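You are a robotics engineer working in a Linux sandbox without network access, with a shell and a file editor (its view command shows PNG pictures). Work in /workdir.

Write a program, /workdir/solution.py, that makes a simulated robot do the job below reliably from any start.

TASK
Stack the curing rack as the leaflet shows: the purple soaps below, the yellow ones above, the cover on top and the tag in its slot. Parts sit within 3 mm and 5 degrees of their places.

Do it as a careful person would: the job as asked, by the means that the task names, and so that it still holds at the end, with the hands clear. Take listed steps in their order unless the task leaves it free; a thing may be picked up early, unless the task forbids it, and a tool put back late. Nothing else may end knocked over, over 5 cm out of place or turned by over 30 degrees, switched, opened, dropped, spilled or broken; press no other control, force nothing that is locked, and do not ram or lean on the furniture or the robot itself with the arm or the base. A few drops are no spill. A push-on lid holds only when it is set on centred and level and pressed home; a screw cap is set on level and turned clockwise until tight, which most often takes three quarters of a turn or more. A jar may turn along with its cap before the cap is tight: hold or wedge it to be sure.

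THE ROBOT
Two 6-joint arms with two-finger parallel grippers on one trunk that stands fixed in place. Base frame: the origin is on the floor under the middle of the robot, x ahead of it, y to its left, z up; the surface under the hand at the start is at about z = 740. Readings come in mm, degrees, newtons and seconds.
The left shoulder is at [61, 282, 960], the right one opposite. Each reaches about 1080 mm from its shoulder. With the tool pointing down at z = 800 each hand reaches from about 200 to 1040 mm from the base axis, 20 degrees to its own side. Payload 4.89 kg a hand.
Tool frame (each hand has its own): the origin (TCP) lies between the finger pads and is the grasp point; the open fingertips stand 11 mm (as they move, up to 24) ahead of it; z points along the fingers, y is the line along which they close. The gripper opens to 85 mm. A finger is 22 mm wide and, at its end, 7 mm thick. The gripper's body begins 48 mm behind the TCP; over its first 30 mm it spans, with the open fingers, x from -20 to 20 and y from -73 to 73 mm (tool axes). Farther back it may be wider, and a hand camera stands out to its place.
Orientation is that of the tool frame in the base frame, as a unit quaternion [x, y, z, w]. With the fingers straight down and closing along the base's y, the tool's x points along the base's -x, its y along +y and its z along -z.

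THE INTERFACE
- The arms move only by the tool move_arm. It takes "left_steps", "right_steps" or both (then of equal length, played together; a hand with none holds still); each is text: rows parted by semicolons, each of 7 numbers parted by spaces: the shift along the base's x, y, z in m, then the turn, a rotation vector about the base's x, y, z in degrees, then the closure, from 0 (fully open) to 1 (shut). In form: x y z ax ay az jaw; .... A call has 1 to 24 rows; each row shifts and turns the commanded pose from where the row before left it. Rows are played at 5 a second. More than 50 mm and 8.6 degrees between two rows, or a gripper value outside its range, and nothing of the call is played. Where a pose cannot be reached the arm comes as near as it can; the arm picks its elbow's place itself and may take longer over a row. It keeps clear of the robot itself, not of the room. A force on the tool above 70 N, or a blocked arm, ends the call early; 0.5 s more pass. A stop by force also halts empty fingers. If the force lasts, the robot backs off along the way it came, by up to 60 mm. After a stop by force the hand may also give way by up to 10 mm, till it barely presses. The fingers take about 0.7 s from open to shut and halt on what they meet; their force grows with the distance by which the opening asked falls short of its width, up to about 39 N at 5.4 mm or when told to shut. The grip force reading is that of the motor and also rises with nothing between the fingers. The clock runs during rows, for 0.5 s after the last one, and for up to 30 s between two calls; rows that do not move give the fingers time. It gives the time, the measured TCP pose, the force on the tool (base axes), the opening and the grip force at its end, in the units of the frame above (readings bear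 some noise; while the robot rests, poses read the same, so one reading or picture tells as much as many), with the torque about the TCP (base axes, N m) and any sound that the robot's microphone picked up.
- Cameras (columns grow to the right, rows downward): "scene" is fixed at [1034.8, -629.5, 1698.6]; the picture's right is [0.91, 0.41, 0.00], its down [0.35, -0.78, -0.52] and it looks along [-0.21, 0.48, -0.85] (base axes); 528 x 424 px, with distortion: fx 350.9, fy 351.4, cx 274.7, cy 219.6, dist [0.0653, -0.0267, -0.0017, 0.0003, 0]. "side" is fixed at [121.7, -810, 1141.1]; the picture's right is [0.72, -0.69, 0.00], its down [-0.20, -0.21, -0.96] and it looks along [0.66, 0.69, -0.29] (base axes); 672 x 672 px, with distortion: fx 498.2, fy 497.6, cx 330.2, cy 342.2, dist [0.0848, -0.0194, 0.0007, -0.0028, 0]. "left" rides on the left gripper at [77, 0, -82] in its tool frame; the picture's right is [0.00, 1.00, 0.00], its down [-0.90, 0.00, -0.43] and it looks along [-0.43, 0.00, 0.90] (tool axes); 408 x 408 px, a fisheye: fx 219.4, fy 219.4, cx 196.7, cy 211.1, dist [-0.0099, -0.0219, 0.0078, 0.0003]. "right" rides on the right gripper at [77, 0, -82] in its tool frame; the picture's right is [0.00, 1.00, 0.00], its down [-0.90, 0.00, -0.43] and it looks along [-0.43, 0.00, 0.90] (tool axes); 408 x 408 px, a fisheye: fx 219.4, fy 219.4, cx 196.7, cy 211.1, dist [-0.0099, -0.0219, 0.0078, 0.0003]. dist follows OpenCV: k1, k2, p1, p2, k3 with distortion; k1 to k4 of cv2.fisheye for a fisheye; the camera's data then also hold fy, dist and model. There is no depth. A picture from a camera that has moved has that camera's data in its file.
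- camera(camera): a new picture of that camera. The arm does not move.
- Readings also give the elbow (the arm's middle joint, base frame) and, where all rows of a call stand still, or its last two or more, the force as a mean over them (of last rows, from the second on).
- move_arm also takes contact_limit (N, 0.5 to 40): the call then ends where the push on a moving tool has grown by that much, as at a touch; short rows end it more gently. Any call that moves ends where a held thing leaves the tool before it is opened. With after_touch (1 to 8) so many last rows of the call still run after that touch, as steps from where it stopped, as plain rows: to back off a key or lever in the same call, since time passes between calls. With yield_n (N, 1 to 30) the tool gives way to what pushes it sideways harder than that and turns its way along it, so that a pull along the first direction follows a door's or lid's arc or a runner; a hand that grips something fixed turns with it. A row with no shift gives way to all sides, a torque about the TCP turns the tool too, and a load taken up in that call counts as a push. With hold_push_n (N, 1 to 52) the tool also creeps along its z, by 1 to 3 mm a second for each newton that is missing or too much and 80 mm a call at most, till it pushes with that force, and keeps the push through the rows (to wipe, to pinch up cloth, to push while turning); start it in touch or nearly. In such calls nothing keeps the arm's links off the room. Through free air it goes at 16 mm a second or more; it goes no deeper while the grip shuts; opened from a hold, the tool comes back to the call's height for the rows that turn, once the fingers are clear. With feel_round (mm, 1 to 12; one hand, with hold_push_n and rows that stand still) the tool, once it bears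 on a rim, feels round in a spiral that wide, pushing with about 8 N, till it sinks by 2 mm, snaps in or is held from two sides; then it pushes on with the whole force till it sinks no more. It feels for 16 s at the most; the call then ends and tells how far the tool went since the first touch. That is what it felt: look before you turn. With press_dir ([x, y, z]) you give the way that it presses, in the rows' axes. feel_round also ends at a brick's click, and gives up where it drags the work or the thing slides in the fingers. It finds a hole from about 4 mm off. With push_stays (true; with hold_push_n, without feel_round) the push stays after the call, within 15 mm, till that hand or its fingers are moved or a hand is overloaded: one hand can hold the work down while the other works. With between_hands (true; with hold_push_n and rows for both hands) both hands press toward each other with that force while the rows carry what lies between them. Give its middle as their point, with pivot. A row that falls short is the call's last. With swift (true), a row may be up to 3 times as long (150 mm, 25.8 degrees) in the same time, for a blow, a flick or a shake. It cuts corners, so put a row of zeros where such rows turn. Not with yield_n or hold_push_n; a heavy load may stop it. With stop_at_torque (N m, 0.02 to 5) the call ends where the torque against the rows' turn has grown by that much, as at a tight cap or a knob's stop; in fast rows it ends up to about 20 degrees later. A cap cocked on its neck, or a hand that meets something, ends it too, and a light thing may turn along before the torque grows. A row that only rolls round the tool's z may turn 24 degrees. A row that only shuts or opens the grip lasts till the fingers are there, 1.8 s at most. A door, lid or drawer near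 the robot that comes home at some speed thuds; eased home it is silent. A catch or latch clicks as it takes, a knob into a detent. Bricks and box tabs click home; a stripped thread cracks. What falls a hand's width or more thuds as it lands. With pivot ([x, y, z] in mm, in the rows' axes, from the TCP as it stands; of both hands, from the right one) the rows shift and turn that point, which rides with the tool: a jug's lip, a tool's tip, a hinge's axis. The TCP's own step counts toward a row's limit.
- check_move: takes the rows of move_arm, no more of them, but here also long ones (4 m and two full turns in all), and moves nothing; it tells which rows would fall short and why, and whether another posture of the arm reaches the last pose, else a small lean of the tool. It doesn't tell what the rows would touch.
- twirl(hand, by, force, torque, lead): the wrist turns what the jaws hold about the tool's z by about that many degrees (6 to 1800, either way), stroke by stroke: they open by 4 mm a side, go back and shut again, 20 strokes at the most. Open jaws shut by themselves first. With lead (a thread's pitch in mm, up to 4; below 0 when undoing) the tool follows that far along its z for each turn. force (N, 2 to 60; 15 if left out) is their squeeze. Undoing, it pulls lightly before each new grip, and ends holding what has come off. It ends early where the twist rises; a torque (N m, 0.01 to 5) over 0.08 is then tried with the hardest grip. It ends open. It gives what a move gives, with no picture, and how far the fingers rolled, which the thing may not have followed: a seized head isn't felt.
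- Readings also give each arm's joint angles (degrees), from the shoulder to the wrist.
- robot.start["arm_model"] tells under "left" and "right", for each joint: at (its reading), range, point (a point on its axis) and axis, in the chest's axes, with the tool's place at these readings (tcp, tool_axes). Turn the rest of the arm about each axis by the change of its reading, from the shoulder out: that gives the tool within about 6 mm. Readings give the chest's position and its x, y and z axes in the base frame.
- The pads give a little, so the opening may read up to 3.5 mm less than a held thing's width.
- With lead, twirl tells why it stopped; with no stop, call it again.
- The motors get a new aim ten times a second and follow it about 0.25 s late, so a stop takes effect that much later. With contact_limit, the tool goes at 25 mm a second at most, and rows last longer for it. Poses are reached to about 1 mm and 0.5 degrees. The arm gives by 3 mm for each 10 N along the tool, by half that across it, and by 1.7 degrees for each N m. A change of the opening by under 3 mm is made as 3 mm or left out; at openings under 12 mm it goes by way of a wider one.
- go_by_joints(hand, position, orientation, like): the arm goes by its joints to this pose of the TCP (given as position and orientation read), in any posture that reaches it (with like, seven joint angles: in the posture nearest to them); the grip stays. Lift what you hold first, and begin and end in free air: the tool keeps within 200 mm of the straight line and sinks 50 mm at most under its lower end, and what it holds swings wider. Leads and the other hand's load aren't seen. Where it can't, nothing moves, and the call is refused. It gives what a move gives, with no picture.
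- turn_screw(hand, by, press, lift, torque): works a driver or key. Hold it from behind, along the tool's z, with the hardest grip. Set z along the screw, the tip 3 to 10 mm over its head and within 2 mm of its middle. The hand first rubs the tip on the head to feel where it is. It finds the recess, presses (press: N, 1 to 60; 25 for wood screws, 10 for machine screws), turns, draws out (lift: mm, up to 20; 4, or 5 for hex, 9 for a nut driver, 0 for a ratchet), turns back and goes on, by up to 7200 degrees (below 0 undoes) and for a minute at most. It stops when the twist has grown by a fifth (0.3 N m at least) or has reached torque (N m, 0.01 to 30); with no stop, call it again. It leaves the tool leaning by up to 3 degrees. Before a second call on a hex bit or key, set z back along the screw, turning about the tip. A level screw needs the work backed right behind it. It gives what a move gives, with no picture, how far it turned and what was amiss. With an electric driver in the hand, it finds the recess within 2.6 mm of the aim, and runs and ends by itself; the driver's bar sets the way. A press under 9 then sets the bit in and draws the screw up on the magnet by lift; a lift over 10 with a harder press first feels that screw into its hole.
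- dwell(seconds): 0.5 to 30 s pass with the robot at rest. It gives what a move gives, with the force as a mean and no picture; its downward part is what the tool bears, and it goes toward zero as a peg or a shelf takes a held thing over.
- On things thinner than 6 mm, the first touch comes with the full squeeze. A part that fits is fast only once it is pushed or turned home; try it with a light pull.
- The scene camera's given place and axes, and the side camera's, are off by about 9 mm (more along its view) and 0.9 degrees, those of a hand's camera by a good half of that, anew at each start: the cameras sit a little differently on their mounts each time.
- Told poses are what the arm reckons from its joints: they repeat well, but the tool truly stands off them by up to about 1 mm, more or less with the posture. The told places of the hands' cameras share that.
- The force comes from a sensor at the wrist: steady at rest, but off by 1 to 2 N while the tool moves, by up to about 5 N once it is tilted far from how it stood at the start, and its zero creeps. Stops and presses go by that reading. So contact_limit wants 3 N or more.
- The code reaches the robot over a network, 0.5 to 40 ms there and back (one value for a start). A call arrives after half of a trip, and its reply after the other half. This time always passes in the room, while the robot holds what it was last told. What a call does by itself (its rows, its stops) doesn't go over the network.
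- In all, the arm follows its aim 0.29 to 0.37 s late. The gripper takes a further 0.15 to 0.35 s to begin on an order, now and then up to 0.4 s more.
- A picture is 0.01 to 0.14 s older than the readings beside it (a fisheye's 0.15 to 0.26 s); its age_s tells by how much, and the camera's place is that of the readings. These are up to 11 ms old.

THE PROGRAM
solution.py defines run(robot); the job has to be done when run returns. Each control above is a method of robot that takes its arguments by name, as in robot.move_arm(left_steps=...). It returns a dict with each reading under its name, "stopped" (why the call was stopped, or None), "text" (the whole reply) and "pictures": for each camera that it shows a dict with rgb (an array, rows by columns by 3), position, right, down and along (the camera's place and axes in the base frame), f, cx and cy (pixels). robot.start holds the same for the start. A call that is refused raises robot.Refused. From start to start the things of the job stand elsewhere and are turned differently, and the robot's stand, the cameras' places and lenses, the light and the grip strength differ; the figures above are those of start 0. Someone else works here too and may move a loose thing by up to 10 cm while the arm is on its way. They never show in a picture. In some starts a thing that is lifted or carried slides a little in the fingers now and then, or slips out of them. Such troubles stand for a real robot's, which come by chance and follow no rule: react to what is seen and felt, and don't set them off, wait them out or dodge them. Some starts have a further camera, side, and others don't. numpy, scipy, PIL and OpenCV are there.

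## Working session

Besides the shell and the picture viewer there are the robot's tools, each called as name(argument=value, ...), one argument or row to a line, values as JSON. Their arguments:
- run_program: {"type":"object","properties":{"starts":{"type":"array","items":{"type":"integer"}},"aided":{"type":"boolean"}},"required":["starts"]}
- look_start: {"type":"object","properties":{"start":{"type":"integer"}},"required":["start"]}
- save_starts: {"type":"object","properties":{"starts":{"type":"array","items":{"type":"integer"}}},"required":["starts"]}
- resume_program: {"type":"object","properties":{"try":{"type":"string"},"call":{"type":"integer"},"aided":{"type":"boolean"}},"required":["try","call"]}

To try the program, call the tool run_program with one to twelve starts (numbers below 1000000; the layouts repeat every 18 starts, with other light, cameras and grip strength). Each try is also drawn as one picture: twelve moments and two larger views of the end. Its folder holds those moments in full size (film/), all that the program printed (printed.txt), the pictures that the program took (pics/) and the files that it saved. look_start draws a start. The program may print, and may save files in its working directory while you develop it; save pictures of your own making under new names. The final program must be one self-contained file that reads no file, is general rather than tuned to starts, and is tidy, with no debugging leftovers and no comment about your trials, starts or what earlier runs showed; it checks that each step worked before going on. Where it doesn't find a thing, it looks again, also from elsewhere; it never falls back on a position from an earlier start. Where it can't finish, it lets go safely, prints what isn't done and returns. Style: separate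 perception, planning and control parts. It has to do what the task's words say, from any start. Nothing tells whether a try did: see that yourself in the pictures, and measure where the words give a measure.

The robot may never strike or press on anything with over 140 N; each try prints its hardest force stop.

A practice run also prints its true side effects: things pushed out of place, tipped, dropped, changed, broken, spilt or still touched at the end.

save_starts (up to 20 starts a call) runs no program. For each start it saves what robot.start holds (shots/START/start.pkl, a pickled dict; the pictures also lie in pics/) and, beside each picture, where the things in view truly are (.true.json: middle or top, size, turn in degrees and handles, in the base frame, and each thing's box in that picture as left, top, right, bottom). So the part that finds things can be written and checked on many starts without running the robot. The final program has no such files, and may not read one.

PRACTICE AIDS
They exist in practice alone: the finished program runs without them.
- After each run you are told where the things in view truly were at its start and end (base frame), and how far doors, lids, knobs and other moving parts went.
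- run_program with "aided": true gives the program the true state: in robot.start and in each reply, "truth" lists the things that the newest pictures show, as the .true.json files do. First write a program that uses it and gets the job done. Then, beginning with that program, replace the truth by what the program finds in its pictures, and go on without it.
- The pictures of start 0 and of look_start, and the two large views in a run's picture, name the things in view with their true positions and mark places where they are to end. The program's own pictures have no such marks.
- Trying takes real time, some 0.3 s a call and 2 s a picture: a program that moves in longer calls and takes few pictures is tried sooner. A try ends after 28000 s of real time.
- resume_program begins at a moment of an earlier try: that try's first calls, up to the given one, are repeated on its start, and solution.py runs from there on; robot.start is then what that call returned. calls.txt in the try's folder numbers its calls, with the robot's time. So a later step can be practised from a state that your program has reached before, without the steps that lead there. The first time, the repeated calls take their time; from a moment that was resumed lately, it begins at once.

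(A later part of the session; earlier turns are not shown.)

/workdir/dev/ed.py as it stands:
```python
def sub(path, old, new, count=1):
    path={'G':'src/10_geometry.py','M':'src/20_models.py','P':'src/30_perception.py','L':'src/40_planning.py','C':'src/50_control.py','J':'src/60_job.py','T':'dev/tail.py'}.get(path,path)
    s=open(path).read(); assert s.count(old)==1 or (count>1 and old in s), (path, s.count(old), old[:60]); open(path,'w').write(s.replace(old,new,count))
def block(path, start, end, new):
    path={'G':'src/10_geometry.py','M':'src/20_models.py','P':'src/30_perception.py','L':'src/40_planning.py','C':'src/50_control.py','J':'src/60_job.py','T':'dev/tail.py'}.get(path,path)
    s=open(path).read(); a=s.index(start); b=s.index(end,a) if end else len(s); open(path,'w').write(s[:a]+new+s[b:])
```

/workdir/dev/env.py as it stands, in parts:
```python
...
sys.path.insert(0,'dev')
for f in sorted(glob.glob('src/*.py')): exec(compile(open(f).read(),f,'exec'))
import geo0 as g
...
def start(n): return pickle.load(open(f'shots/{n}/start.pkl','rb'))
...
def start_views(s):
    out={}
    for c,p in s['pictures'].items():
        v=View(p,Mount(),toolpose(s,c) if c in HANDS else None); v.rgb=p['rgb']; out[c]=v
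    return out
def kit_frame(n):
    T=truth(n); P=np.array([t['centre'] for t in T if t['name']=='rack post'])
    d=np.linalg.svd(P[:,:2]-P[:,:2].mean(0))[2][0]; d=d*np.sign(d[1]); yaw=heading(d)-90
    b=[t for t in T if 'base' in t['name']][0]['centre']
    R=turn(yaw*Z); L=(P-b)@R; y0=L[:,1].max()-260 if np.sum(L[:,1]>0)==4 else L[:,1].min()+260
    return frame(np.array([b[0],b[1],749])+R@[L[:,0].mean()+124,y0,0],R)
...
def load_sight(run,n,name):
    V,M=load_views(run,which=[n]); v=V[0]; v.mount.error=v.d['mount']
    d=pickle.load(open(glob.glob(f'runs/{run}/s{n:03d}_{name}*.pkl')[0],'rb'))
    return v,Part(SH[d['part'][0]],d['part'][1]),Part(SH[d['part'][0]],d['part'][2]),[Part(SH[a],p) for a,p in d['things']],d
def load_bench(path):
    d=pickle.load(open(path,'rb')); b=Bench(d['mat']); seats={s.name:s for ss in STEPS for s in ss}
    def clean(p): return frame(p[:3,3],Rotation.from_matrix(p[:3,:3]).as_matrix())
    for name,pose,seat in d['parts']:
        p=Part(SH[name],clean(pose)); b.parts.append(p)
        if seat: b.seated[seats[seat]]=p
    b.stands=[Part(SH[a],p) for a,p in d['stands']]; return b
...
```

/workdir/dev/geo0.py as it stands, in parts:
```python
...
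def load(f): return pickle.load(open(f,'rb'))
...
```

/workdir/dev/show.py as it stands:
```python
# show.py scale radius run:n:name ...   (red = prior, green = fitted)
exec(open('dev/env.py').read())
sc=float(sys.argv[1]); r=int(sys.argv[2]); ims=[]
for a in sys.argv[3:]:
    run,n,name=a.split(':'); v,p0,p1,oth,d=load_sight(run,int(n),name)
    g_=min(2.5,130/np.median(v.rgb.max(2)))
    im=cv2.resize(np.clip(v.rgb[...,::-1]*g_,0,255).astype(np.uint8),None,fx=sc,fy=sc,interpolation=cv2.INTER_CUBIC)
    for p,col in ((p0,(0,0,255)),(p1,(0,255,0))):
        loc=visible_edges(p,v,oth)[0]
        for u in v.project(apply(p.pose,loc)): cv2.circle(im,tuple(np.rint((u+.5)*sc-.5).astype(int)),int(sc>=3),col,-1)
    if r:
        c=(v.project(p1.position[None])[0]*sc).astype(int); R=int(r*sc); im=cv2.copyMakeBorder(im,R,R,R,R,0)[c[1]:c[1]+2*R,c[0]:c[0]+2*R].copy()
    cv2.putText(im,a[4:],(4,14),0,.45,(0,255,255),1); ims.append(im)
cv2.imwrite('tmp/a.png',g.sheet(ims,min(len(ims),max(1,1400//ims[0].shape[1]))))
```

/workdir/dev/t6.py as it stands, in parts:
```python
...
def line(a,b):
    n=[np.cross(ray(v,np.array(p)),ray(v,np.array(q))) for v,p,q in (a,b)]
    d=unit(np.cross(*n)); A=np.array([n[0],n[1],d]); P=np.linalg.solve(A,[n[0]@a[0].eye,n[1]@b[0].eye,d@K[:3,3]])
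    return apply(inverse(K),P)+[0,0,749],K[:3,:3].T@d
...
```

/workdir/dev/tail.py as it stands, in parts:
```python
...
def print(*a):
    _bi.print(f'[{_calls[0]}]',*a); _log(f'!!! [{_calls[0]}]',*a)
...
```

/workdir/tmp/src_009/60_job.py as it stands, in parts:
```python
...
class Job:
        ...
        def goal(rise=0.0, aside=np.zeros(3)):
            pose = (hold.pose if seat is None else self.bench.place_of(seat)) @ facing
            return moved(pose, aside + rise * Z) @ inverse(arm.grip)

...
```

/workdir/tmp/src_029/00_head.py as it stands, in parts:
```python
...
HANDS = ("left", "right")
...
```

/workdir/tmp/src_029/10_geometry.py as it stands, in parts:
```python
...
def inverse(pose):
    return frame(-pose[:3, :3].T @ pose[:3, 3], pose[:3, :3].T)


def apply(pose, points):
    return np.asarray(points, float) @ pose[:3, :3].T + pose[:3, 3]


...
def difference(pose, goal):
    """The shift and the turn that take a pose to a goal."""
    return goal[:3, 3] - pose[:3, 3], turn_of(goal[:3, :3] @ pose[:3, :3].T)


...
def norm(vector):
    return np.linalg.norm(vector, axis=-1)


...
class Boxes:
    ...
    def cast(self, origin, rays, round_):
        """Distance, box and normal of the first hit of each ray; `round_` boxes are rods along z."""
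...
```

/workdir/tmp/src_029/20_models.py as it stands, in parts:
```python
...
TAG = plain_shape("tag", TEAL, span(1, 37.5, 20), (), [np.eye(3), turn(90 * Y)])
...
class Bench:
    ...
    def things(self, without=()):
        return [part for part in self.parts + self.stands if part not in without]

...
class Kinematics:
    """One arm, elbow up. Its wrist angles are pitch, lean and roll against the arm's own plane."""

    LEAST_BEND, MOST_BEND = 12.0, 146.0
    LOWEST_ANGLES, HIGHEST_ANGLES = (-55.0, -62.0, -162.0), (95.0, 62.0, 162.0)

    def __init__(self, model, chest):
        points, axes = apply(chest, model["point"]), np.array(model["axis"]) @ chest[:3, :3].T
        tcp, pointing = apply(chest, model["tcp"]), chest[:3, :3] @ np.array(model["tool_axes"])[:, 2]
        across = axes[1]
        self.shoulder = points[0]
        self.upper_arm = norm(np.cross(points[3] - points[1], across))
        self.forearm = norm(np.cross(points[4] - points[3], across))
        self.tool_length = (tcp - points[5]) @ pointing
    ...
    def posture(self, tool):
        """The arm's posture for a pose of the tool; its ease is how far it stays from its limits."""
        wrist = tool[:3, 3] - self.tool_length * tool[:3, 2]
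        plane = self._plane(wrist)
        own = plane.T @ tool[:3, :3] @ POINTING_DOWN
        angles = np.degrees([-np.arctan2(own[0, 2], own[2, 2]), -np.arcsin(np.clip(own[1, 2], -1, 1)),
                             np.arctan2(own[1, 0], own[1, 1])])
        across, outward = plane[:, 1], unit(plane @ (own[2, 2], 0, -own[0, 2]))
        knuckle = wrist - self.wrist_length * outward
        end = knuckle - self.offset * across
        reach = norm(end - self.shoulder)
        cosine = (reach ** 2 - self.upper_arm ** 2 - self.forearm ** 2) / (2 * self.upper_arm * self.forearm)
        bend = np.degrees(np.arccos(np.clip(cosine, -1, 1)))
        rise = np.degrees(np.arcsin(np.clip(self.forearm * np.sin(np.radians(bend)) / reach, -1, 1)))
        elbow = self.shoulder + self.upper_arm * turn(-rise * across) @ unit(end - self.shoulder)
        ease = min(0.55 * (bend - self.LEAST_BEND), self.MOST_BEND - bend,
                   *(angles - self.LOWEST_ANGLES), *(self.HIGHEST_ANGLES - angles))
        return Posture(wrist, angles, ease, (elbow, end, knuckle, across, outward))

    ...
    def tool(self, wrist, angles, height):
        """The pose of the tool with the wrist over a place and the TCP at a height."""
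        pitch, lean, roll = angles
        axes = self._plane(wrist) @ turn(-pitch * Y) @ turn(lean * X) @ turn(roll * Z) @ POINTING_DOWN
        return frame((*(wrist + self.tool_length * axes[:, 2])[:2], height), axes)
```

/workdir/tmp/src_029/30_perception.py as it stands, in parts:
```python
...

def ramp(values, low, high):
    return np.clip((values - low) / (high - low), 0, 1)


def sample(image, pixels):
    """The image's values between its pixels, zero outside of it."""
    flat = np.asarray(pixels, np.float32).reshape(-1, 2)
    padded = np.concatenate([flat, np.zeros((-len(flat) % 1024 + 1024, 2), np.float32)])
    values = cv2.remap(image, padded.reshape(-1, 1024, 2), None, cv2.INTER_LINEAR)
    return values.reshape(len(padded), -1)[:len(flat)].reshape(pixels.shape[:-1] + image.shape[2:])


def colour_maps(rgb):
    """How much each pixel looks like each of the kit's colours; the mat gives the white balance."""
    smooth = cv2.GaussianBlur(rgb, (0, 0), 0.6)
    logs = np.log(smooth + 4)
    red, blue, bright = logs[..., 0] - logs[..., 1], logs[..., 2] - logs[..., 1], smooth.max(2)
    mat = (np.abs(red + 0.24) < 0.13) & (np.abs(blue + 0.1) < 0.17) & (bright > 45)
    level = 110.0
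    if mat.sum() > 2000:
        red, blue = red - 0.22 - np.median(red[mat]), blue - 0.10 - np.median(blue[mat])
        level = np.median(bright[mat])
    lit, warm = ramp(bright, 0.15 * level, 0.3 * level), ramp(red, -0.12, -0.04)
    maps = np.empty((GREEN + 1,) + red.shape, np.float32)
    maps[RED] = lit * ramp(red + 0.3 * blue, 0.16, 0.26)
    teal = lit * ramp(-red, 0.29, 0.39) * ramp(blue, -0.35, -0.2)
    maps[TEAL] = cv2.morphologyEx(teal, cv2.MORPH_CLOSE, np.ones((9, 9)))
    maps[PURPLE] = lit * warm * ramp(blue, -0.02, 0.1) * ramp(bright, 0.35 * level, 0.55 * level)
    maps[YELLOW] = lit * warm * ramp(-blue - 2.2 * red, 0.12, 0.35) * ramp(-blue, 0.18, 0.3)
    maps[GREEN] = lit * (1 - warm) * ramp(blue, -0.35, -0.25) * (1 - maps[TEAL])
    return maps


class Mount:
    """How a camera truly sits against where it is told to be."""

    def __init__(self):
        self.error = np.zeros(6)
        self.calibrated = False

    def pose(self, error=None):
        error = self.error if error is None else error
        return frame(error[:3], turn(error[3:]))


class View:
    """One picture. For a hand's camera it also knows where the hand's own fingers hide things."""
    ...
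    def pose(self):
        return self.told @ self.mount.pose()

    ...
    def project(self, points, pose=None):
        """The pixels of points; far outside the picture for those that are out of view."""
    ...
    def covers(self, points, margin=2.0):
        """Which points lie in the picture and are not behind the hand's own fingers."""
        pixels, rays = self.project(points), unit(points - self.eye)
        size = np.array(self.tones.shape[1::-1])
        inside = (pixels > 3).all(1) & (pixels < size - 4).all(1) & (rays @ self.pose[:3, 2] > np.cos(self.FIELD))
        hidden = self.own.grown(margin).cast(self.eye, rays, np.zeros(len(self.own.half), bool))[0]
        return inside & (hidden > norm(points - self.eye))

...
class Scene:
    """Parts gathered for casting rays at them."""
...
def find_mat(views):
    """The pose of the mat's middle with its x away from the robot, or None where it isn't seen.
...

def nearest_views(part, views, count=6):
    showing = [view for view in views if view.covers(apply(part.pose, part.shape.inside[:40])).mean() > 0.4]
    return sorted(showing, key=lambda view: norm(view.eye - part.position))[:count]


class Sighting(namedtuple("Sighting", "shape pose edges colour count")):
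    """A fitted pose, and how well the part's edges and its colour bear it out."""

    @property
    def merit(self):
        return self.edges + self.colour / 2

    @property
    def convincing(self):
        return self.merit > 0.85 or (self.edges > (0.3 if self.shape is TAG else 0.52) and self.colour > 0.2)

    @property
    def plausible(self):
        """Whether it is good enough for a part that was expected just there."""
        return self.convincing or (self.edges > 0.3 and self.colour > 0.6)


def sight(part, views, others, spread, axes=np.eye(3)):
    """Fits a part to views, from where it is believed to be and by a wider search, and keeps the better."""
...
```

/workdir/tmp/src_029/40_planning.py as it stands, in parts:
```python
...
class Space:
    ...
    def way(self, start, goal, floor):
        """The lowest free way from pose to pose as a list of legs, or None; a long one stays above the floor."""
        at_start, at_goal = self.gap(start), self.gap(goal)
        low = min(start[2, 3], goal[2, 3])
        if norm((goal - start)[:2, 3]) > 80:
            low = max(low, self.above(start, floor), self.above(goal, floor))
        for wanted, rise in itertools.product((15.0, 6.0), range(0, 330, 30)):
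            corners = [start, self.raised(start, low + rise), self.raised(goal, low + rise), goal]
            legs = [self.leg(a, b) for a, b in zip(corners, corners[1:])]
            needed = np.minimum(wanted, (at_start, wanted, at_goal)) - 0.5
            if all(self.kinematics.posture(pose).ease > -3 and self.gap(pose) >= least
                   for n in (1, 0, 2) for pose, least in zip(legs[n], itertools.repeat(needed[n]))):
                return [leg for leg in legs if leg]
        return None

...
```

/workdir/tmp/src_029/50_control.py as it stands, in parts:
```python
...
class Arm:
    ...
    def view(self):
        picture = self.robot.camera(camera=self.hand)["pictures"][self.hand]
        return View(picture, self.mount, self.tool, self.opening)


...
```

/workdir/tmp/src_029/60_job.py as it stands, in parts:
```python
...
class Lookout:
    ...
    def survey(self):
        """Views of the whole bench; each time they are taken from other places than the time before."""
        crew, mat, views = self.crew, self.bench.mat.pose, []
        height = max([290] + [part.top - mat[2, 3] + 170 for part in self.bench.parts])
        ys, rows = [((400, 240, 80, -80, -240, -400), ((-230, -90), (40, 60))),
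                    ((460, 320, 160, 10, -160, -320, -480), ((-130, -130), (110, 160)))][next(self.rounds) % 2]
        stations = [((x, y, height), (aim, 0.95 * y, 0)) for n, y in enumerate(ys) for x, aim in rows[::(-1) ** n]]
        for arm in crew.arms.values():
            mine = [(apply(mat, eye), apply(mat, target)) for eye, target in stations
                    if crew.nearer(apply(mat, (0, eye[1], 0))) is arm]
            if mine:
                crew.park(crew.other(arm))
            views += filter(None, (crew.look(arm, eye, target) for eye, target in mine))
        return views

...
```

View /workdir/tmp/a.png

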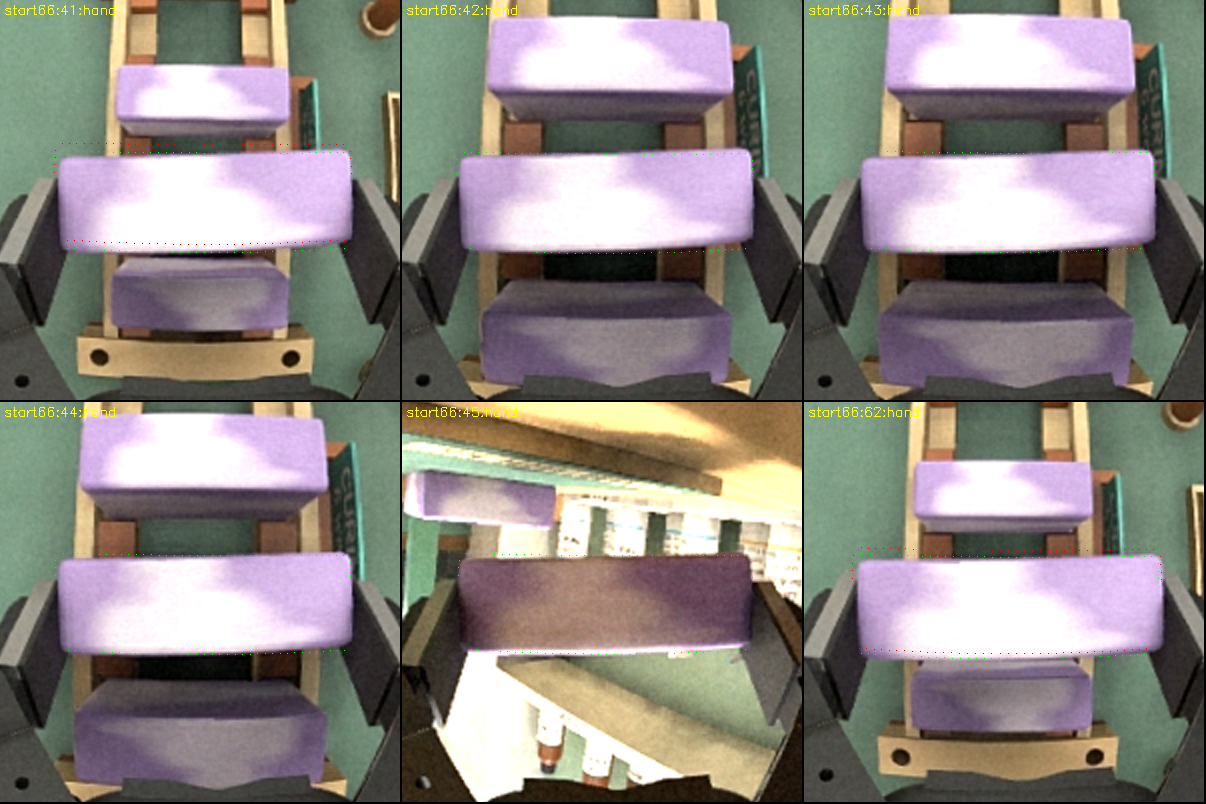

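```bash
cd /workdir; python3 dev/show.py 2 110 030_start66:39:purple 030_start66:40:purple 030_start66:61:purple; cat > dev/t42.py <<'E'
exec(open('dev/env.py').read())
run='030_start66'
for n in (39,40,60,61):
    v,p0,p1,oth,d=load_sight(run,n,'purple')
    print(n,p0.position,p0.pose[2,:3])
    for sp in [(2,2,.5,.3,.3,2),(2,2,1,1.5,1.5,2),(2,2,2,3,3,2)]:
        s=sight(p0,[v],oth,sp); print('  ',sp,round(s.edges,2),*difference(p0.pose,s.pose))
for n in (41,42,43,62):
    v,p0,p1,oth,d=load_sight(run,n,'hand'); ax=v.tool[:3,:3]
    for sp in [(5,1,5,.4,1,.4),(3,1,3,2.5,1,2.5)]:
        s=sight(p0,[v],oth,sp,ax); print(n,'  ',sp,round(s.edges,2),*difference(p0.pose,s.pose))
E
python3 dev/t42.py
```

```text
39 [637.67 305.79 759.79] [-0.11  0.98  0.19]
   (2, 2, 0.5, 0.3, 0.3, 2) 0.72 [0.47 1.46 0.1 ] [-0.02  0.02  0.11]
   (2, 2, 1, 1.5, 1.5, 2) 0.75 [0.34 1.32 0.19] [-0.46  0.08  0.03]
   (2, 2, 2, 3, 3, 2) 0.77 [0.16 1.08 0.18] [-1.44 -0.02 -0.22]
40 [638.33 307.47 759.84] [-0.11  0.98  0.19]
   (2, 2, 0.5, 0.3, 0.3, 2) 0.35 [-0.16  0.06  0.1 ] [-0.01  0.02 -0.16]
   (2, 2, 1, 1.5, 1.5, 2) 0.36 [-0.12  0.12  0.16] [-0.69  0.2  -0.4 ]
   (2, 2, 2, 3, 3, 2) 0.72 [-0.2   0.32  0.99] [-3.49  0.65 -0.85]
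60 [638.34 306.07 759.93] [-0.11  0.98  0.17]
   (2, 2, 0.5, 0.3, 0.3, 2) 0.75 [ 0.27  0.84 -0.  ] [-0.01 -0.03  0.08]
   (2, 2, 1, 1.5, 1.5, 2) 0.77 [0.27 0.86 0.07] [-0.34 -0.59 -0.05]
   (2, 2, 2, 3, 3, 2) 0.76 [0.22 0.8  0.16] [-0.71 -1.03 -0.33]
61 [638.71 307.03 759.9 ] [-0.11  0.98  0.17]
   (2, 2, 0.5, 0.3, 0.3, 2) 0.4 [-0.02  0.52 -0.05] [-0.02 -0.   -0.28]
   (2, 2, 1, 1.5, 1.5, 2) 0.69 [0.07 0.66 1.06] [-1.85  0.05 -1.14]
   (2, 2, 2, 3, 3, 2) 0.78 [-0.04  0.75  1.13] [-2.46  0.1  -0.9 ]
41    (5, 1, 5, 0.4, 1, 0.4) 0.46 [0.07 2.18 0.12] [-0.03 -0.    0.06]
41    (3, 1, 3, 2.5, 1, 2.5) 0.84 [-0.02  2.25 -2.11] [-0.12  0.23  1.84]
42    (5, 1, 5, 0.4, 1, 0.4) 0.46 [-0.04 -0.01 -0.44] [ 0.   -0.    0.04]
42    (3, 1, 3, 2.5, 1, 2.5) 0.92 [-0.31 -0.41 -1.51] [-0.   -0.21  1.99]
43    (5, 1, 5, 0.4, 1, 0.4) 0.47 [-0.11  0.55 -0.47] [-0.02 -0.    0.04]
43    (3, 1, 3, 2.5, 1, 2.5) 0.9 [-0.06  0.21 -1.56] [-0.03  0.13  1.86]
62    (5, 1, 5, 0.4, 1, 0.4) 0.54 [-0.01  1.62 -1.77] [-0.03 -0.    0.04]
62    (3, 1, 3, 2.5, 1, 2.5) 0.89 [-0.09  1.84 -3.53] [-0.12 -0.28  1.4 ]
```

View /workdir/tmp/a.png

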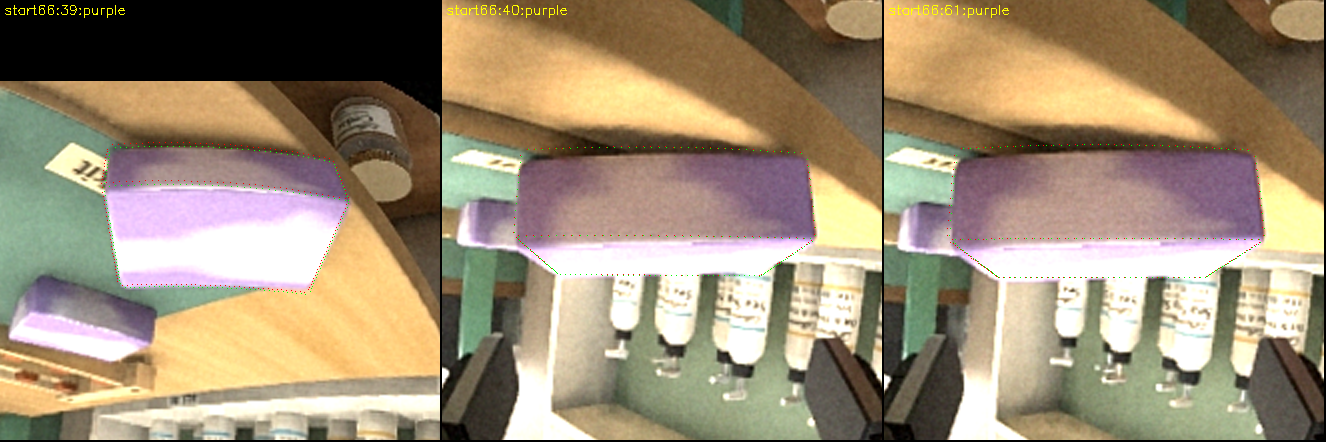

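```bash
cd /workdir; cat dev/ed.py; cat > tmp/e1.py <<'E'
exec(open('dev/ed.py').read())
block('P','def colour_maps(rgb):','    lit, warm =','''def mat_pixels(red, blue, bright):
    """A mask of the pixels that show the mat: the large area whose hue is nearest to the mat's usual one."""
    steps = np.arange(-0.3, 0.31, 0.02)
    lit = bright > 45
    counts = np.histogram2d(red[lit] - MAT_HUE[0], blue[lit] - MAT_HUE[1], (steps, steps))[0]
    middles = steps[1:] - 0.01
    likely = np.exp(-(middles / 0.14) ** 2)
    i, j = np.unravel_index((cv2.GaussianBlur(counts, (0, 0), 1.5) * np.outer(likely, likely)).argmax(), counts.shape)
    return lit & (np.abs(red - MAT_HUE[0] - middles[i]) < 0.13) & (np.abs(blue - MAT_HUE[1] - middles[j]) < 0.17)


def colour_maps(rgb, casts):
    """How much each pixel looks like each of the kit's colours.

    The mat gives the white balance; `casts` gathers what it has given in this camera's pictures.
    """
    smooth = cv2.GaussianBlur(rgb, (0, 0), 0.6)
    logs = np.log(smooth + 4)
    red, blue, bright = logs[..., 0] - logs[..., 1], logs[..., 2] - logs[..., 1], smooth.max(2)
    mat, level = mat_pixels(red, blue, bright), 110.0
    if mat.sum() > 2000:
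        casts.append((np.median(red[mat]) - MAT_HUE[0], np.median(blue[mat]) - MAT_HUE[1]))
        level = np.median(bright[mat])
    if casts:
        red, blue = (hue - cast for hue, cast in zip((red, blue), np.median(casts, 0)))
''')
sub('P','def ramp(values','MAT_HUE = (-0.22, -0.10)  # the logarithms of red and of blue over green\n\n\ndef ramp(values')
sub('P','''    """How a camera truly sits against where it is told to be."""
''','''    """How a camera truly sits against where it is told to be, and the colour casts of its pictures."""
''')
sub('P','''        self.calibrated = False
''','''        self.calibrated = False
        self.casts = []
''')
sub('P','colour_maps(rgb)\n        self.tones','colour_maps(rgb, mount.casts)\n        self.tones')
E
python3 tmp/e1.py; sed -n 1,50p src/30_perception.py
```

```text
def sub(path, old, new, count=1):
    path={'G':'src/10_geometry.py','M':'src/20_models.py','P':'src/30_perception.py','L':'src/40_planning.py','C':'src/50_control.py','J':'src/60_job.py','T':'dev/tail.py'}.get(path,path)
    s=open(path).read(); assert s.count(old)==1 or (count>1 and old in s), (path, s.count(old), old[:60]); open(path,'w').write(s.replace(old,new,count))
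def block(path, start, end, new):
    path={'G':'src/10_geometry.py','M':'src/20_models.py','P':'src/30_perception.py','L':'src/40_planning.py','C':'src/50_control.py','J':'src/60_job.py','T':'dev/tail.py'}.get(path,path)
    s=open(path).read(); a=s.index(start); b=s.index(end,a) if end else len(s); open(path,'w').write(s[:a]+new+s[b:])
# ======================================================================================
# Perception: pictures in, poses of parts out
# ======================================================================================

MAT_HUE = (-0.22, -0.10)  # the logarithms of red and of blue over green


def ramp(values, low, high):
    return np.clip((values - low) / (high - low), 0, 1)


def sample(image, pixels):
    """The image's values between its pixels, zero outside of it."""
    flat = np.asarray(pixels, np.float32).reshape(-1, 2)
    padded = np.concatenate([flat, np.zeros((-len(flat) % 1024 + 1024, 2), np.float32)])
    values = cv2.remap(image, padded.reshape(-1, 1024, 2), None, cv2.INTER_LINEAR)
    return values.reshape(len(padded), -1)[:len(flat)].reshape(pixels.shape[:-1] + image.shape[2:])


def mat_pixels(red, blue, bright):
    """A mask of the pixels that show the mat: the large area whose hue is nearest to the mat's usual one."""
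    steps = np.arange(-0.3, 0.31, 0.02)
    lit = bright > 45
    counts = np.histogram2d(red[lit] - MAT_HUE[0], blue[lit] - MAT_HUE[1], (steps, steps))[0]
    middles = steps[1:] - 0.01
    likely = np.exp(-(middles / 0.14) ** 2)
    i, j = np.unravel_index((cv2.GaussianBlur(counts, (0, 0), 1.5) * np.outer(likely, likely)).argmax(), counts.shape)
    return lit & (np.abs(red - MAT_HUE[0] - middles[i]) < 0.13) & (np.abs(blue - MAT_HUE[1] - middles[j]) < 0.17)


def colour_maps(rgb, casts):
    """How much each pixel looks like each of the kit's colours.

    The mat gives the white balance; `casts` gathers what it has given in this camera's pictures.
    """
    smooth = cv2.GaussianBlur(rgb, (0, 0), 0.6)
    logs = np.log(smooth + 4)
    red, blue, bright = logs[..., 0] - logs[..., 1], logs[..., 2] - logs[..., 1], smooth.max(2)
    mat, level = mat_pixels(red, blue, bright), 110.0
    if mat.sum() > 2000:
        casts.append((np.median(red[mat]) - MAT_HUE[0], np.median(blue[mat]) - MAT_HUE[1]))
        level = np.median(bright[mat])
    if casts:
        red, blue = (hue - cast for hue, cast in zip((red, blue), np.median(casts, 0)))
    lit, warm = ramp(bright, 0.15 * level, 0.3 * level), ramp(red, -0.12, -0.04)
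    maps = np.empty((GREEN + 1,) + red.shape, np.float32)
    maps[RED] = lit * ramp(red + 0.3 * blue, 0.16, 0.26)
    teal = lit * ramp(-red, 0.29, 0.39) * ramp(blue, -0.35, -0.2)
    maps[TEAL] = cv2.morphologyEx(teal, cv2.MORPH_CLOSE, np.ones((9, 9)))
    maps[PURPLE] = lit * warm * ramp(blue, -0.02, 0.1) * ramp(bright, 0.35 * level, 0.55 * level)
```

```bash
cd /workdir; cat > dev/t43.py <<'E'
exec(open('dev/env.py').read())
import os
# start pictures: white balance estimate against the geometric one, and find_mat, also with extra casts
rng=np.random.default_rng(int(sys.argv[1])); bad=0;N=0
for n in sorted(int(d) for d in os.listdir('shots') if d.isdigit()):
    s=start(n); K=kit_frame(n); line=[]
    for c,p in s['pictures'].items():
        if int(sys.argv[1]):
            gain=np.exp([rng.uniform(-.12,.18),0,rng.uniform(-.12,.12)]); p['rgb']=np.clip(p['rgb']*gain,0,255)
    V=start_views(s)
    for c,v in V.items():
        P=apply(K,np.stack(np.meshgrid(np.arange(-150,150,4),np.arange(-400,400,4),[0.]),-1).reshape(-1,3)); P=P[v.covers(P,5)]
        if len(P)<500: continue
        L=np.log(sample(cv2.GaussianBlur(v.rgb.astype(np.float32),(0,0),.6),v.project(P))+4); r,b=L[:,0]-L[:,1],L[:,2]-L[:,1]
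        m=r<np.percentile(r,45); tr=np.array([np.median(r[m])+.22,np.median(b[m])+.1]); est=np.median(v.mount.casts,0) if v.mount.casts else np.zeros(2)
        N+=1
        if np.abs(est-tr).max()>.07: line.append(f'{c} {tr} {est} {len(v.mount.casts)}'); bad+=1
    m=find_mat(list(V.values())); e=None if m is None else (norm(difference(K,m)[0]).round(),difference(K,m)[1][2].round(1))
    if line or e is None or e[0]>45 or abs(e[1])>3: print(n,e,line)
print(bad,N)
E
for i in 0 1 2; do python3 dev/t43.py $i > tmp/o$i.txt 2>&1 & done; wait; tail -n 20 tmp/o[012].txt; nproc
```

```text
==> tmp/o0.txt <==
2 (np.float64(6.0), np.float64(0.2)) ['side [-0.01  0.03] [0.14 0.04] 1']
5 (np.float64(15.0), np.float64(1.0)) ['side [0.   0.01] [0.1 0. ] 1']
7 (np.float64(8.0), np.float64(0.0)) ['side [ 0.01 -0.02] [ 0.14 -0.05] 1']
8 (np.float64(6.0), np.float64(0.0)) ['side [ 0.15 -0.02] [ 0.07 -0.05] 1']
9 (np.float64(5.0), np.float64(0.4)) ['side [-0.02  0.02] [ 0.02 -0.07] 1']
10 (np.float64(2.0), np.float64(-1.0)) ['side [ 0.24 -0.12] [ 0.15 -0.1 ] 1']
16 (np.float64(8.0), np.float64(0.0)) ['side [0.   0.01] [ 0.03 -0.07] 1']
17 (np.float64(4.0), np.float64(0.0)) ['scene [-0.1   0.01] [0.1  0.07] 1']
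108 (np.float64(11.0), np.float64(-0.0)) ['side [ 0.06 -0.02] [ 0.13 -0.05] 1']
110 (np.float64(4.0), np.float64(1.2)) ['side [0.02 0.  ] [ 0.14 -0.02] 1']
111 (np.float64(3.0), np.float64(-1.0)) ['side [-0.02  0.01] [ 0.13 -0.02] 1']
112 (np.float64(12.0), np.float64(-1.0)) ['side [-0.01  0.  ] [ 0.1  -0.05] 1']
113 (np.float64(11.0), np.float64(0.0)) ['side [0.06 0.03] [0.15 0.03] 1']
115 (np.float64(4.0), np.float64(0.0)) ['side [-0.05  0.03] [0.08 0.02] 1']
116 (np.float64(7.0), np.float64(0.0)) ['side [ 0.19 -0.  ] [0. 0.] 1']
118 (np.float64(2.0), np.float64(0.0)) ['side [-0.05  0.01] [ 0.13 -0.01] 1']
146 (np.float64(6.0), np.float64(-0.8)) ['left [-0.18  0.13] [0.08 0.14] 1', 'side [0.04 0.02] [0.19 0.05] 1']
18 152

==> tmp/o1.txt <==
10 (np.float64(8.0), np.float64(0.0)) ['side [ 0.36 -0.2 ] [0.05 0.1 ] 1']
15 (np.float64(4.0), np.float64(0.0)) ['side [ 0.08 -0.13] [ 0.17 -0.08] 1']
16 (np.float64(8.0), np.float64(0.0)) ['side [0.11 0.07] [ 0.14 -0.01] 1']
17 (np.float64(789.0), np.float64(101.0)) ['left [-0.15 -0.03] [ 0.1 -0. ] 1']
109 (np.float64(3.0), np.float64(1.0)) ['side [0.03 0.07] [0.12 0.08] 1']
110 (np.float64(4.0), np.float64(1.2)) ['side [0.01 0.1 ] [0.14 0.08] 1']
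111 (np.float64(11.0), np.float64(0.0)) ['scene [-0.08  0.11] [0.17 0.11] 1', 'side [-0.02  0.02] [ 0.15 -0.  ] 1']
112 (np.float64(4.0), np.float64(0.0)) ['scene [-0.12 -0.03] [ 0.13 -0.  ] 1', 'side [-0.07  0.09] [0.09 0.1 ] 1']
113 (np.float64(3.0), np.float64(0.0)) ['scene [-0.14  0.  ] [0.1  0.03] 1']
114 (np.float64(8.0), np.float64(-1.1)) ['side [-0.09 -0.13] [ 0.16 -0.1 ] 1']
116 (np.float64(7.0), np.float64(0.0)) ['side [0.23 0.03] [0.04 0.03] 1']
117 (np.float64(5.0), np.float64(0.4)) ['scene [-0.13 -0.06] [ 0.12 -0.  ] 1']
118 (np.float64(807.0), np.float64(91.0)) ['scene [-0.08  0.07] [0.16 0.1 ] 1', 'left [-0.14 -0.06] [ 0.11 -0.05] 1', 'side [-0.1   0.02] [ 0.06 -0.  ] 1']
120 (np.float64(9.0), np.float64(0.6)) ['scene [-0.1  -0.03] [0.14 0.01] 1', 'side [-0.04 -0.11] [ 0.18 -0.03] 1']
122 (np.float64(4.0), np.float64(1.2)) ['scene [-0.1  -0.08] [ 0.11 -0.03] 1']
123 (np.float64(12.0), np.float64(-1.0)) ['side [-0.1 -0. ] [ 0.17 -0.01] 1']
124 (np.float64(5.0), np.float64(0.0)) ['side [-0.01 -0.14] [ 0.17 -0.1 ] 1']
128 (np.float64(617.0), np.float64(-33.8)) ['right [-0.06 -0.12] [ 0.15 -0.  ] 1', 'left [-0.13  0.13] [0.12 0.16] 1']
146 (np.float64(4.0), np.float64(-0.8)) ['left [-0.22  0.15] [0.04 0.15] 1']
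30 152

==> tmp/o2.txt <==
9 (np.float64(5.0), np.float64(0.4)) ['side [0.07 0.03] [ 0.1  -0.06] 1']
10 (np.float64(6.0), np.float64(1.0)) ['scene [-0.05 -0.11] [ 0.18 -0.04] 1']
11 (np.float64(11.0), np.float64(0.0)) ['left [-0.1  -0.08] [ 0.15 -0.04] 1']
13 (np.float64(8.0), np.float64(2.6)) ['right [-0.02 -0.15] [0.13 0.05] 1']
15 (np.float64(4.0), np.float64(1.0)) ['side [ 0.29 -0.06] [ 0.21 -0.06] 1']
16 (np.float64(8.0), np.float64(0.0)) ['side [0.14 0.02] [ 0.17 -0.06] 1']
17 (np.float64(795.0), np.float64(102.0)) ['left [-0.14 -0.15] [ 0.11 -0.11] 1']
110 (np.float64(3.0), np.float64(0.2)) ['side [0.1  0.06] [-0.02 -0.02] 1']
111 (np.float64(3.0), np.float64(-1.0)) ['side [ 0.14 -0.06] [ 0.06 -0.14] 1']
112 (np.float64(12.0), np.float64(-1.0)) ['side [-0.09 -0.07] [ 0.14 -0.06] 1']
113 (np.float64(3.0), np.float64(0.0)) ['scene [-0.13  0.12] [0.12 0.16] 1']
114 (np.float64(8.0), np.float64(-1.1)) ['side [-0.05 -0.07] [ 0.2  -0.04] 1']
115 (np.float64(4.0), np.float64(0.0)) ['side [-0.11  0.09] [0.11 0.14] 1']
116 (np.float64(7.0), np.float64(0.0)) ['side [ 0.15 -0.11] [ 0.19 -0.04] 1']
118 (np.float64(2.0), np.float64(0.0)) ['side [-0.11 -0.02] [ 0.13 -0.01] 1']
119 (np.float64(9.0), np.float64(0.0)) ['scene [-0.1  -0.16] [ 0.14 -0.11] 1']
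123 (np.float64(12.0), np.float64(-1.0)) ['side [-0.13 -0.02] [ 0.13 -0.02] 1']
128 (np.float64(8.0), np.float64(-1.8)) ['right [-0.09 -0.06] [0.12 0.06] 1']
146 (np.float64(5.0), np.float64(-1.8)) ['scene [-0.12 -0.03] [0.12 0.  ] 1', 'left [-0.19  0.11] [0.07 0.11] 1']
25 152
2
```

```bash
cd /workdir; cat > tmp/e1.py <<'E'
exec(open('dev/ed.py').read())
block('P','def mat_pixels','def colour_maps','''def mat_pixels(red, blue, bright):
    """A mask of the pixels that show the mat: the greenest of the large areas, if its hue is about the mat's."""
    lit = (bright > 45) & (np.abs(red - MAT_HUE[0]) < 0.3) & (np.abs(blue - MAT_HUE[1]) < 0.3)
    if lit.sum() < 4000:
        return np.zeros_like(lit)
    hue = np.sort(red[lit])[2000]
    for width in (0.06, 0.06, 0.06, 0.1):
        mat = lit & (np.abs(red - hue) < width)
        hue = np.median(red[mat])
    return mat & (hue < MAT_HUE[0] + 0.22)


''')
E
python3 tmp/e1.py; for i in 0 1 2; do python3 dev/t43.py $i > tmp/o$i.txt 2>&1 & done; wait; tail -n 20 tmp/o[012].txt | sed 's/np.float64//g'
```

```text
==> tmp/o0.txt <==
13 ((4.0), (0.6)) ['scene [-0.06 -0.  ] [-0.19  0.01] 1', 'side [ 0.1  -0.07] [-0.07 -0.05] 1']
14 ((3.0), (0.2)) ['side [ 0.1  -0.11] [-0.03 -0.09] 1']
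15 ((4.0), (1.0)) ['side [ 0.17 -0.07] [-0.03 -0.03] 1']
17 ((4.0), (0.0)) ['side [ 0.17 -0.07] [-0.09  0.22] 1']
108 ((11.0), (-0.0)) ['side [ 0.06 -0.02] [-0.01 -0.08] 1']
109 ((9.0), (0.0)) ['scene [-0.02  0.02] [-0.11  0.26] 1', 'side [ 0.07 -0.01] [-0.08 -0.02] 1']
110 ((3.0), (0.2)) ['side [0.02 0.  ] [-0.11 -0.06] 1']
111 ((3.0), (-1.0)) ['side [-0.02  0.01] [-0.12 -0.05] 1']
112 ((4.0), (-1.0)) ['side [-0.01  0.  ] [-0.1   0.25] 1']
113 ((3.0), (0.0)) ['side [0.06 0.03] [-0.09 -0.03] 1']
114 ((8.0), (-2.1)) ['right [ 0.06 -0.04] [ 0.01 -0.12] 1']
116 ((2.0), (0.0)) ['scene [ 0.01 -0.01] [-0.09  0.24] 1', 'right [ 0.01 -0.03] [-0.08 -0.05] 1', 'side [ 0.19 -0.  ] [-0.14  0.06] 1']
117 ((5.0), (0.4)) ['side [ 0.09 -0.  ] [-0.04  0.13] 1']
120 ((3.0), (-0.4)) ['side [-0.01 -0.01] [-0.07  0.15] 1']
121 ((11.0), (0.5)) ['side [ 0.2  -0.02] [-0.04  0.01] 1']
124 ((8.0), (0.0)) ['scene [ 0.01 -0.02] [-0.08 -0.03] 1', 'side [ 0.07 -0.05] [-0.13 -0.05] 1']
125 ((5.0), (-1.0)) ['side [-0.02  0.01] [-0.11 -0.  ] 1']
128 ((8.0), (-0.8)) ['scene [-0.01 -0.02] [-0.09 -0.02] 1']
146 ((4.0), (-0.8)) ['side [0.04 0.02] [-0.12  0.03] 1']
40 152

==> tmp/o1.txt <==
14 ((3.0), (0.2)) ['side [ 0.18 -0.12] [ 0.05 -0.1 ] 1']
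15 ((4.0), (1.0)) ['side [ 0.08 -0.13] [-0.11 -0.1 ] 1']
16 ((8.0), (0.0)) ['side [0.11 0.07] [ 0.11 -0.01] 1']
17 ((4.0), (1.0)) ['side [ 0.12 -0.16] [-0.15  0.14] 1']
108 ((11.0), (-0.0)) ['side [ 0.22 -0.04] [ 0.14 -0.1 ] 1']
109 ((3.0), (0.0)) ['side [0.03 0.07] [-0.08  0.06] 1']
110 ((3.0), (0.2)) ['side [0.01 0.1 ] [-0.13  0.02] 1']
111 ((3.0), (-1.0)) ['side [-0.02  0.02] [-0.13 -0.05] 1']
113 ((3.0), (0.0)) ['scene [-0.14  0.  ] [-0.22  0.04] 1', 'side [0.17 0.06] [ 0.04 -0.01] 1']
114 ((8.0), (-2.1)) ['right [-0.05 -0.06] [-0.09 -0.13] 1']
116 ((2.0), (0.0)) ['scene [ 0.12 -0.07] [0.02 0.19] 1', 'right [-0.09  0.08] [-0.16  0.07] 1', 'side [0.23 0.03] [-0.1   0.09] 1']
117 ((5.0), (0.4)) ['scene [-0.13 -0.06] [-0.24 -0.02] 1', 'side [ 0.02 -0.  ] [-0.11  0.12] 1']
120 ((3.0), (0.6)) ['side [-0.04 -0.11] [-0.16  0.18] 1']
121 ((11.0), (0.5)) ['side [ 0.13 -0.05] [-0.11 -0.01] 1']
122 ((4.0), (0.2)) ['scene [-0.1  -0.08] [-0.18 -0.07] 1']
124 ((8.0), (0.0)) ['scene [-0.    0.06] [-0.1   0.02] 1', 'side [-0.01 -0.14] [-0.21 -0.14] 1']
125 ((5.0), (-1.0)) ['scene [ 0.01 -0.05] [-0.06  0.18] 1', 'side [0.09 0.11] [-0.02  0.03] 1']
128 ((8.0), (-0.8)) ['scene [0.06 0.03] [-0.02  0.02] 1']
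146 ((4.0), (-0.8)) ['side [0.08 0.02] [-0.08  0.03] 1']
42 152

==> tmp/o2.txt <==
14 ((3.0), (0.2)) ['side [ 0.27 -0.08] [ 0.14 -0.06] 1']
15 ((4.0), (1.0)) ['side [ 0.29 -0.06] [ 0.09 -0.02] 1']
17 ((4.0), (0.0)) ['scene [-0.01 -0.06] [-0.09 -0.05] 1', 'side [ 0.31 -0.03] [0.08 0.23] 1']
108 ((11.0), (-0.0)) ['side [ 0.22 -0.08] [ 0.13 -0.13] 1']
109 ((9.0), (0.0)) ['scene [ 0.05 -0.01] [-0.04  0.23] 1', 'side [0.14 0.03] [0.01 0.03] 1']
110 ((3.0), (0.2)) ['side [0.1  0.06] [-0.04 -0.02] 1']
111 ((3.0), (-1.0)) ['side [ 0.14 -0.06] [ 0.02 -0.11] 1']
112 ((4.0), (-1.0)) ['side [-0.09 -0.07] [-0.19  0.18] 1']
113 ((3.0), (0.0)) ['side [ 0.2  -0.02] [ 0.04 -0.06] 1']
114 ((8.0), (-2.1)) ['right [-0.03  0.01] [-0.08 -0.06] 1']
116 ((2.0), (0.0)) ['scene [ 0.07 -0.06] [-0.03  0.19] 1', 'right [ 0.17 -0.06] [ 0.07 -0.09] 1', 'side [ 0.15 -0.11] [-0.17 -0.05] 1']
117 ((5.0), (0.4)) ['scene [0.11 0.12] [-0.   0.1] 1', 'side [0.26 0.1 ] [0.05 0.1 ] 1']
119 ((9.0), (0.0)) ['scene [-0.1  -0.16] [-0.17 -0.07] 1']
120 ((3.0), (0.6)) ['side [ 0.05 -0.09] [-0.07  0.19] 1']
121 ((11.0), (0.5)) ['side [ 0.16 -0.04] [-0.08 -0.  ] 1']
124 ((8.0), (0.0)) ['scene [0.12 0.05] [0.02 0.01] 1', 'side [ 0.03 -0.06] [-0.17 -0.06] 1']
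125 ((5.0), (-1.0)) ['side [-0.01  0.06] [-0.1  -0.01] 1']
128 ((8.0), (-0.8)) ['scene [-0.03 -0.02] [-0.11 -0.02] 1', 'side [ 0.04 -0.02] [-0.07 -0.02] 1']
146 ((4.0), (-0.8)) ['side [0.13 0.04] [-0.01 -0.01] 1']
43 152
```

```bash
cd /workdir; for i in 0 1 2; do sed 's/np.float64//g' tmp/o$i.txt | awk -F'[()]+' '{ if ($2+0>45 || $0 ~ /None/) print }'; done; cat > dev/t44.py <<'E'
exec(open('dev/env.py').read())
rng=np.random.default_rng(1); rows=[]
for run in sorted(glob.glob('runs/0[23]*')):
    bs=sorted(glob.glob(run+'/b*_after.pkl'))
    if not bs: continue
    try: b=load_bench(bs[0])
    except Exception as e: continue
    M={h:Mount() for h in HANDS}; G={h:np.exp([rng.uniform(-.12,.12),0,rng.uniform(-.12,.12)])**int(sys.argv[1]) for h in HANDS}; out={h:[] for h in HANDS}
    for f in sorted(glob.glob(run+'/v*.pkl'))[:60]:
        d=pickle.load(open(f,'rb')); h=d['hand']; d['picture']['rgb']=rgb=np.clip(d['picture']['rgb']*G[h],0,255); M[h].error=d['mount']; k=len(M[h].casts)
        v=View(d['picture'],M[h],d['tool'],d['opening'])
        P=apply(b.mat.pose,np.stack(np.meshgrid(np.arange(-160,160,8),np.arange(-420,420,8),[0.]),-1).reshape(-1,3)); P=P[v.covers(P,5)]
        P=P[Scene(b.things()).cast(v.eye,P)[0]>5000]
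        L=np.log(sample(cv2.GaussianBlur(rgb.astype(np.float32),(0,0),.6),v.project(P))+4)
        tr=(np.median(L[:,0]-L[:,1])+.22,np.median(L[:,2]-L[:,1])+.1) if len(P)>200 else (np.nan,np.nan)
        out[h].append((*tr,*(M[h].casts[-1] if len(M[h].casts)>k else (np.nan,np.nan)),*(np.median(M[h].casts,0) if M[h].casts else (0,0))))
    for h,o in out.items():
        if len(o)>5:
            o=np.array(o); tr=np.nanmedian(o[:10,:2],0); rows.append((run[5:],h[0],tr,np.nanmax(np.abs(o[:,2:4]-tr)),np.abs(o[:,4:]-tr).max(),np.abs(o[3:,4:]-tr).max(),np.isnan(o[:,2]).sum()))
rows.sort(key=lambda r:-r[4])
for r in rows[:10]: print(r[0],r[1],r[2],np.array(r[3:]))
print(np.median([r[3:] for r in rows],0))
E
for i in 0 1; do python3 dev/t44.py $i > tmp/o$i.txt 2>&1 & done; wait; tail -n 20 tmp/o[01].txt
```

```text
==> tmp/o0.txt <==
020_start23 l [ 0.05 -0.09] [0.07 0.04 0.04 0.  ]
020_start23 r [ 0.06 -0.08] [0.06 0.04 0.03 0.  ]
029_start50 l [ 0.02 -0.03] [0.04 0.03 0.03 0.  ]
022_start25 l [ 0.02 -0.04] [0.03 0.03 0.03 0.  ]
030_start56 l [-0.01 -0.  ] [0.06 0.02 0.01 0.  ]
029_start50 r [-0.02 -0.01] [0.03 0.02 0.02 0.  ]
030_start60 r [ 0.02 -0.02] [0.01 0.01 0.01 0.  ]
022_start25 r [-0.01 -0.02] [0.03 0.01 0.01 0.  ]
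029_start57 l [-0.    0.02] [0.02 0.01 0.01 0.  ]
029_start55 r [ 0.13 -0.03] [0.12 0.01 0.01 0.  ]
[0.02 0.01 0.01 0.  ]

==> tmp/o1.txt <==
020_start23 l [ 0.06 -0.2 ] [0.07 0.06 0.05 0.  ]
020_start23 r [ 0.12 -0.07] [0.06 0.04 0.03 0.  ]
022_start25 l [0.13 0.01] [0.03 0.03 0.03 0.  ]
029_start50 l [ 0.11 -0.04] [0.04 0.03 0.03 0.  ]
030_start56 l [ 0.03 -0.02] [0.08 0.02 0.01 0.  ]
029_start50 r [-0.   -0.12] [0.03 0.02 0.02 0.  ]
030_start60 r [-0.03 -0.12] [0.01 0.01 0.01 0.  ]
022_start25 r [-0.   -0.07] [0.03 0.01 0.01 0.  ]
029_start57 l [-0.03 -0.1 ] [0.02 0.01 0.01 0.  ]
025_start46 l [-0.1   0.05] [0.02 0.01 0.01 0.  ]
[0.02 0.01 0.   0.  ]
```

```bash
cd /workdir; cat > tmp/e2.py <<'E'
exec(open('dev/ed.py').read())
# pan axis
sub('M','''    LEAST_BEND, MOST_BEND = 12.0, 146.0
''','''    LEAST_BEND, MOST_BEND = 12.0, 146.0
    LEAST_RADIUS = 200.0  # of the wrist, from the axis about which the whole arm swings
''')
sub('M','''        ease = min(0.55 * (bend - self.LEAST_BEND), self.MOST_BEND - bend,
''','''        ease = min(0.55 * (bend - self.LEAST_BEND), self.MOST_BEND - bend,
                   0.3 * (norm((wrist - self.shoulder)[:2]) - self.LEAST_RADIUS),
''')
sub('L','''        low = min(start[2, 3], goal[2, 3])
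''','''        low, ease = min(start[2, 3], goal[2, 3]), min(0.0, self.kinematics.posture(start).ease) - 3
''')
sub('L','self.kinematics.posture(pose).ease > -3 and','self.kinematics.posture(pose).ease > ease and')
# views by apparent size
block('P','def nearest_views','class Sighting','''def best_views(part, views, count=6):
    """The views in which a part looks largest."""
    def area(view):
        eye = apply(inverse(part.pose), view.eye)
        return np.abs(eye) @ (1 / part.shape.size) / norm(eye) ** 3

    showing = [view for view in views if view.covers(apply(part.pose, part.shape.inside[:40])).mean() > 0.4]
    return sorted(showing, key=area, reverse=True)[:count]


''')
import re,glob
for f in glob.glob('src/*.py')+glob.glob('dev/*.py'):
    s=open(f).read()
    if 'nearest_views' in s: open(f,'w').write(s.replace('nearest_views','best_views'))
sub('J','((-130, -130), (110, 160))','((-40, -130), (110, 160))')
sub('P','''        """Whether it is good enough for a part that was expected just there."""
        return self.convincing or (self.edges > 0.3 and self.colour > 0.6)
''','''        """Whether it is good enough for a part that was expected just there; the tag's edge shows little colour."""
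        return self.convincing or (self.edges > 0.3 and self.colour > 0.6) or (self.shape is TAG and self.edges > 0.45)
''')
E
python3 tmp/e2.py; grep -n "TAG" src/*.py | cut -c1-170; grep -h " tag: " runs/0[23]*/log.txt | sed -E 's/.*tag: e([0-9.]+) c(-?[0-9.]+) n([0-9]+).*/\1 \2 \3/' | sort -n | head -20
```

```text
src/20_models.py:151:TAG = plain_shape("tag", TEAL, span(1, 37.5, 20), (), [np.eye(3), turn(90 * Y)])
src/20_models.py:153:TAG_HOLDER = plain_shape("tag holder", WOOD, span(6, 42, (-20, -10)))
src/20_models.py:155:HOLDERS, HOLDER_DEPTH = {POST: POST_HOLDER, TAG: TAG_HOLDER}, 11.0
src/20_models.py:157:KIT = {BASE: 1, TRAY: 1, COVER: 1, PURPLE_SOAP: 4, YELLOW_SOAP: 4, POST: 8, TAG: 1}
src/20_models.py:179:STEPS = [[Seat("tag", TAG, BASE, (SLOT_X, 0, SLOT_FLOOR + TAG.size[2] / 2), SLOT_DEPTH)],
src/30_perception.py:317:    return len(on) >= 80 and np.mean(on) - np.mean(beside or [0]) < (0.05 if part.shape is TAG else 0.25)
src/30_perception.py:425:        return self.merit > 0.85 or (self.edges > (0.3 if self.shape is TAG else 0.52) and self.colour > 0.2)
src/30_perception.py:430:        return self.convincing or (self.edges > 0.3 and self.colour > 0.6) or (self.shape is TAG and self.edges > 0.45)
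src/30_perception.py:485:    return flat if flat.merit > free.merit - (0.2 if part.shape is TAG else 0.06) else free
src/30_perception.py:599:    for tag in bench.loose(TAG):
src/40_planning.py:144:    elif shape is TAG:
src/40_planning.py:194:    if shape is TAG:
src/40_planning.py:415:        stances = {TAG: [], POST: POST.stances[1:]}.get(part.shape, part.shape.stances[:2])
src/60_job.py:102:        if part.shape is not TAG:
0.54 0.83 113
0.59 0.07 88
0.68 0.81 116
0.70 0.70 98
0.70 0.73 89
0.70 0.93 116
0.71 0.68 116
0.71 0.77 111
0.71 0.82 116
0.72 0.79 109
0.72 0.81 138
0.73 0.79 94
0.74 0.90 102
0.75 0.84 116
0.75 0.90 154
0.75 0.93 113
0.75 0.95 96
0.76 0.79 116
0.76 0.89 116
0.76 0.95 102
```

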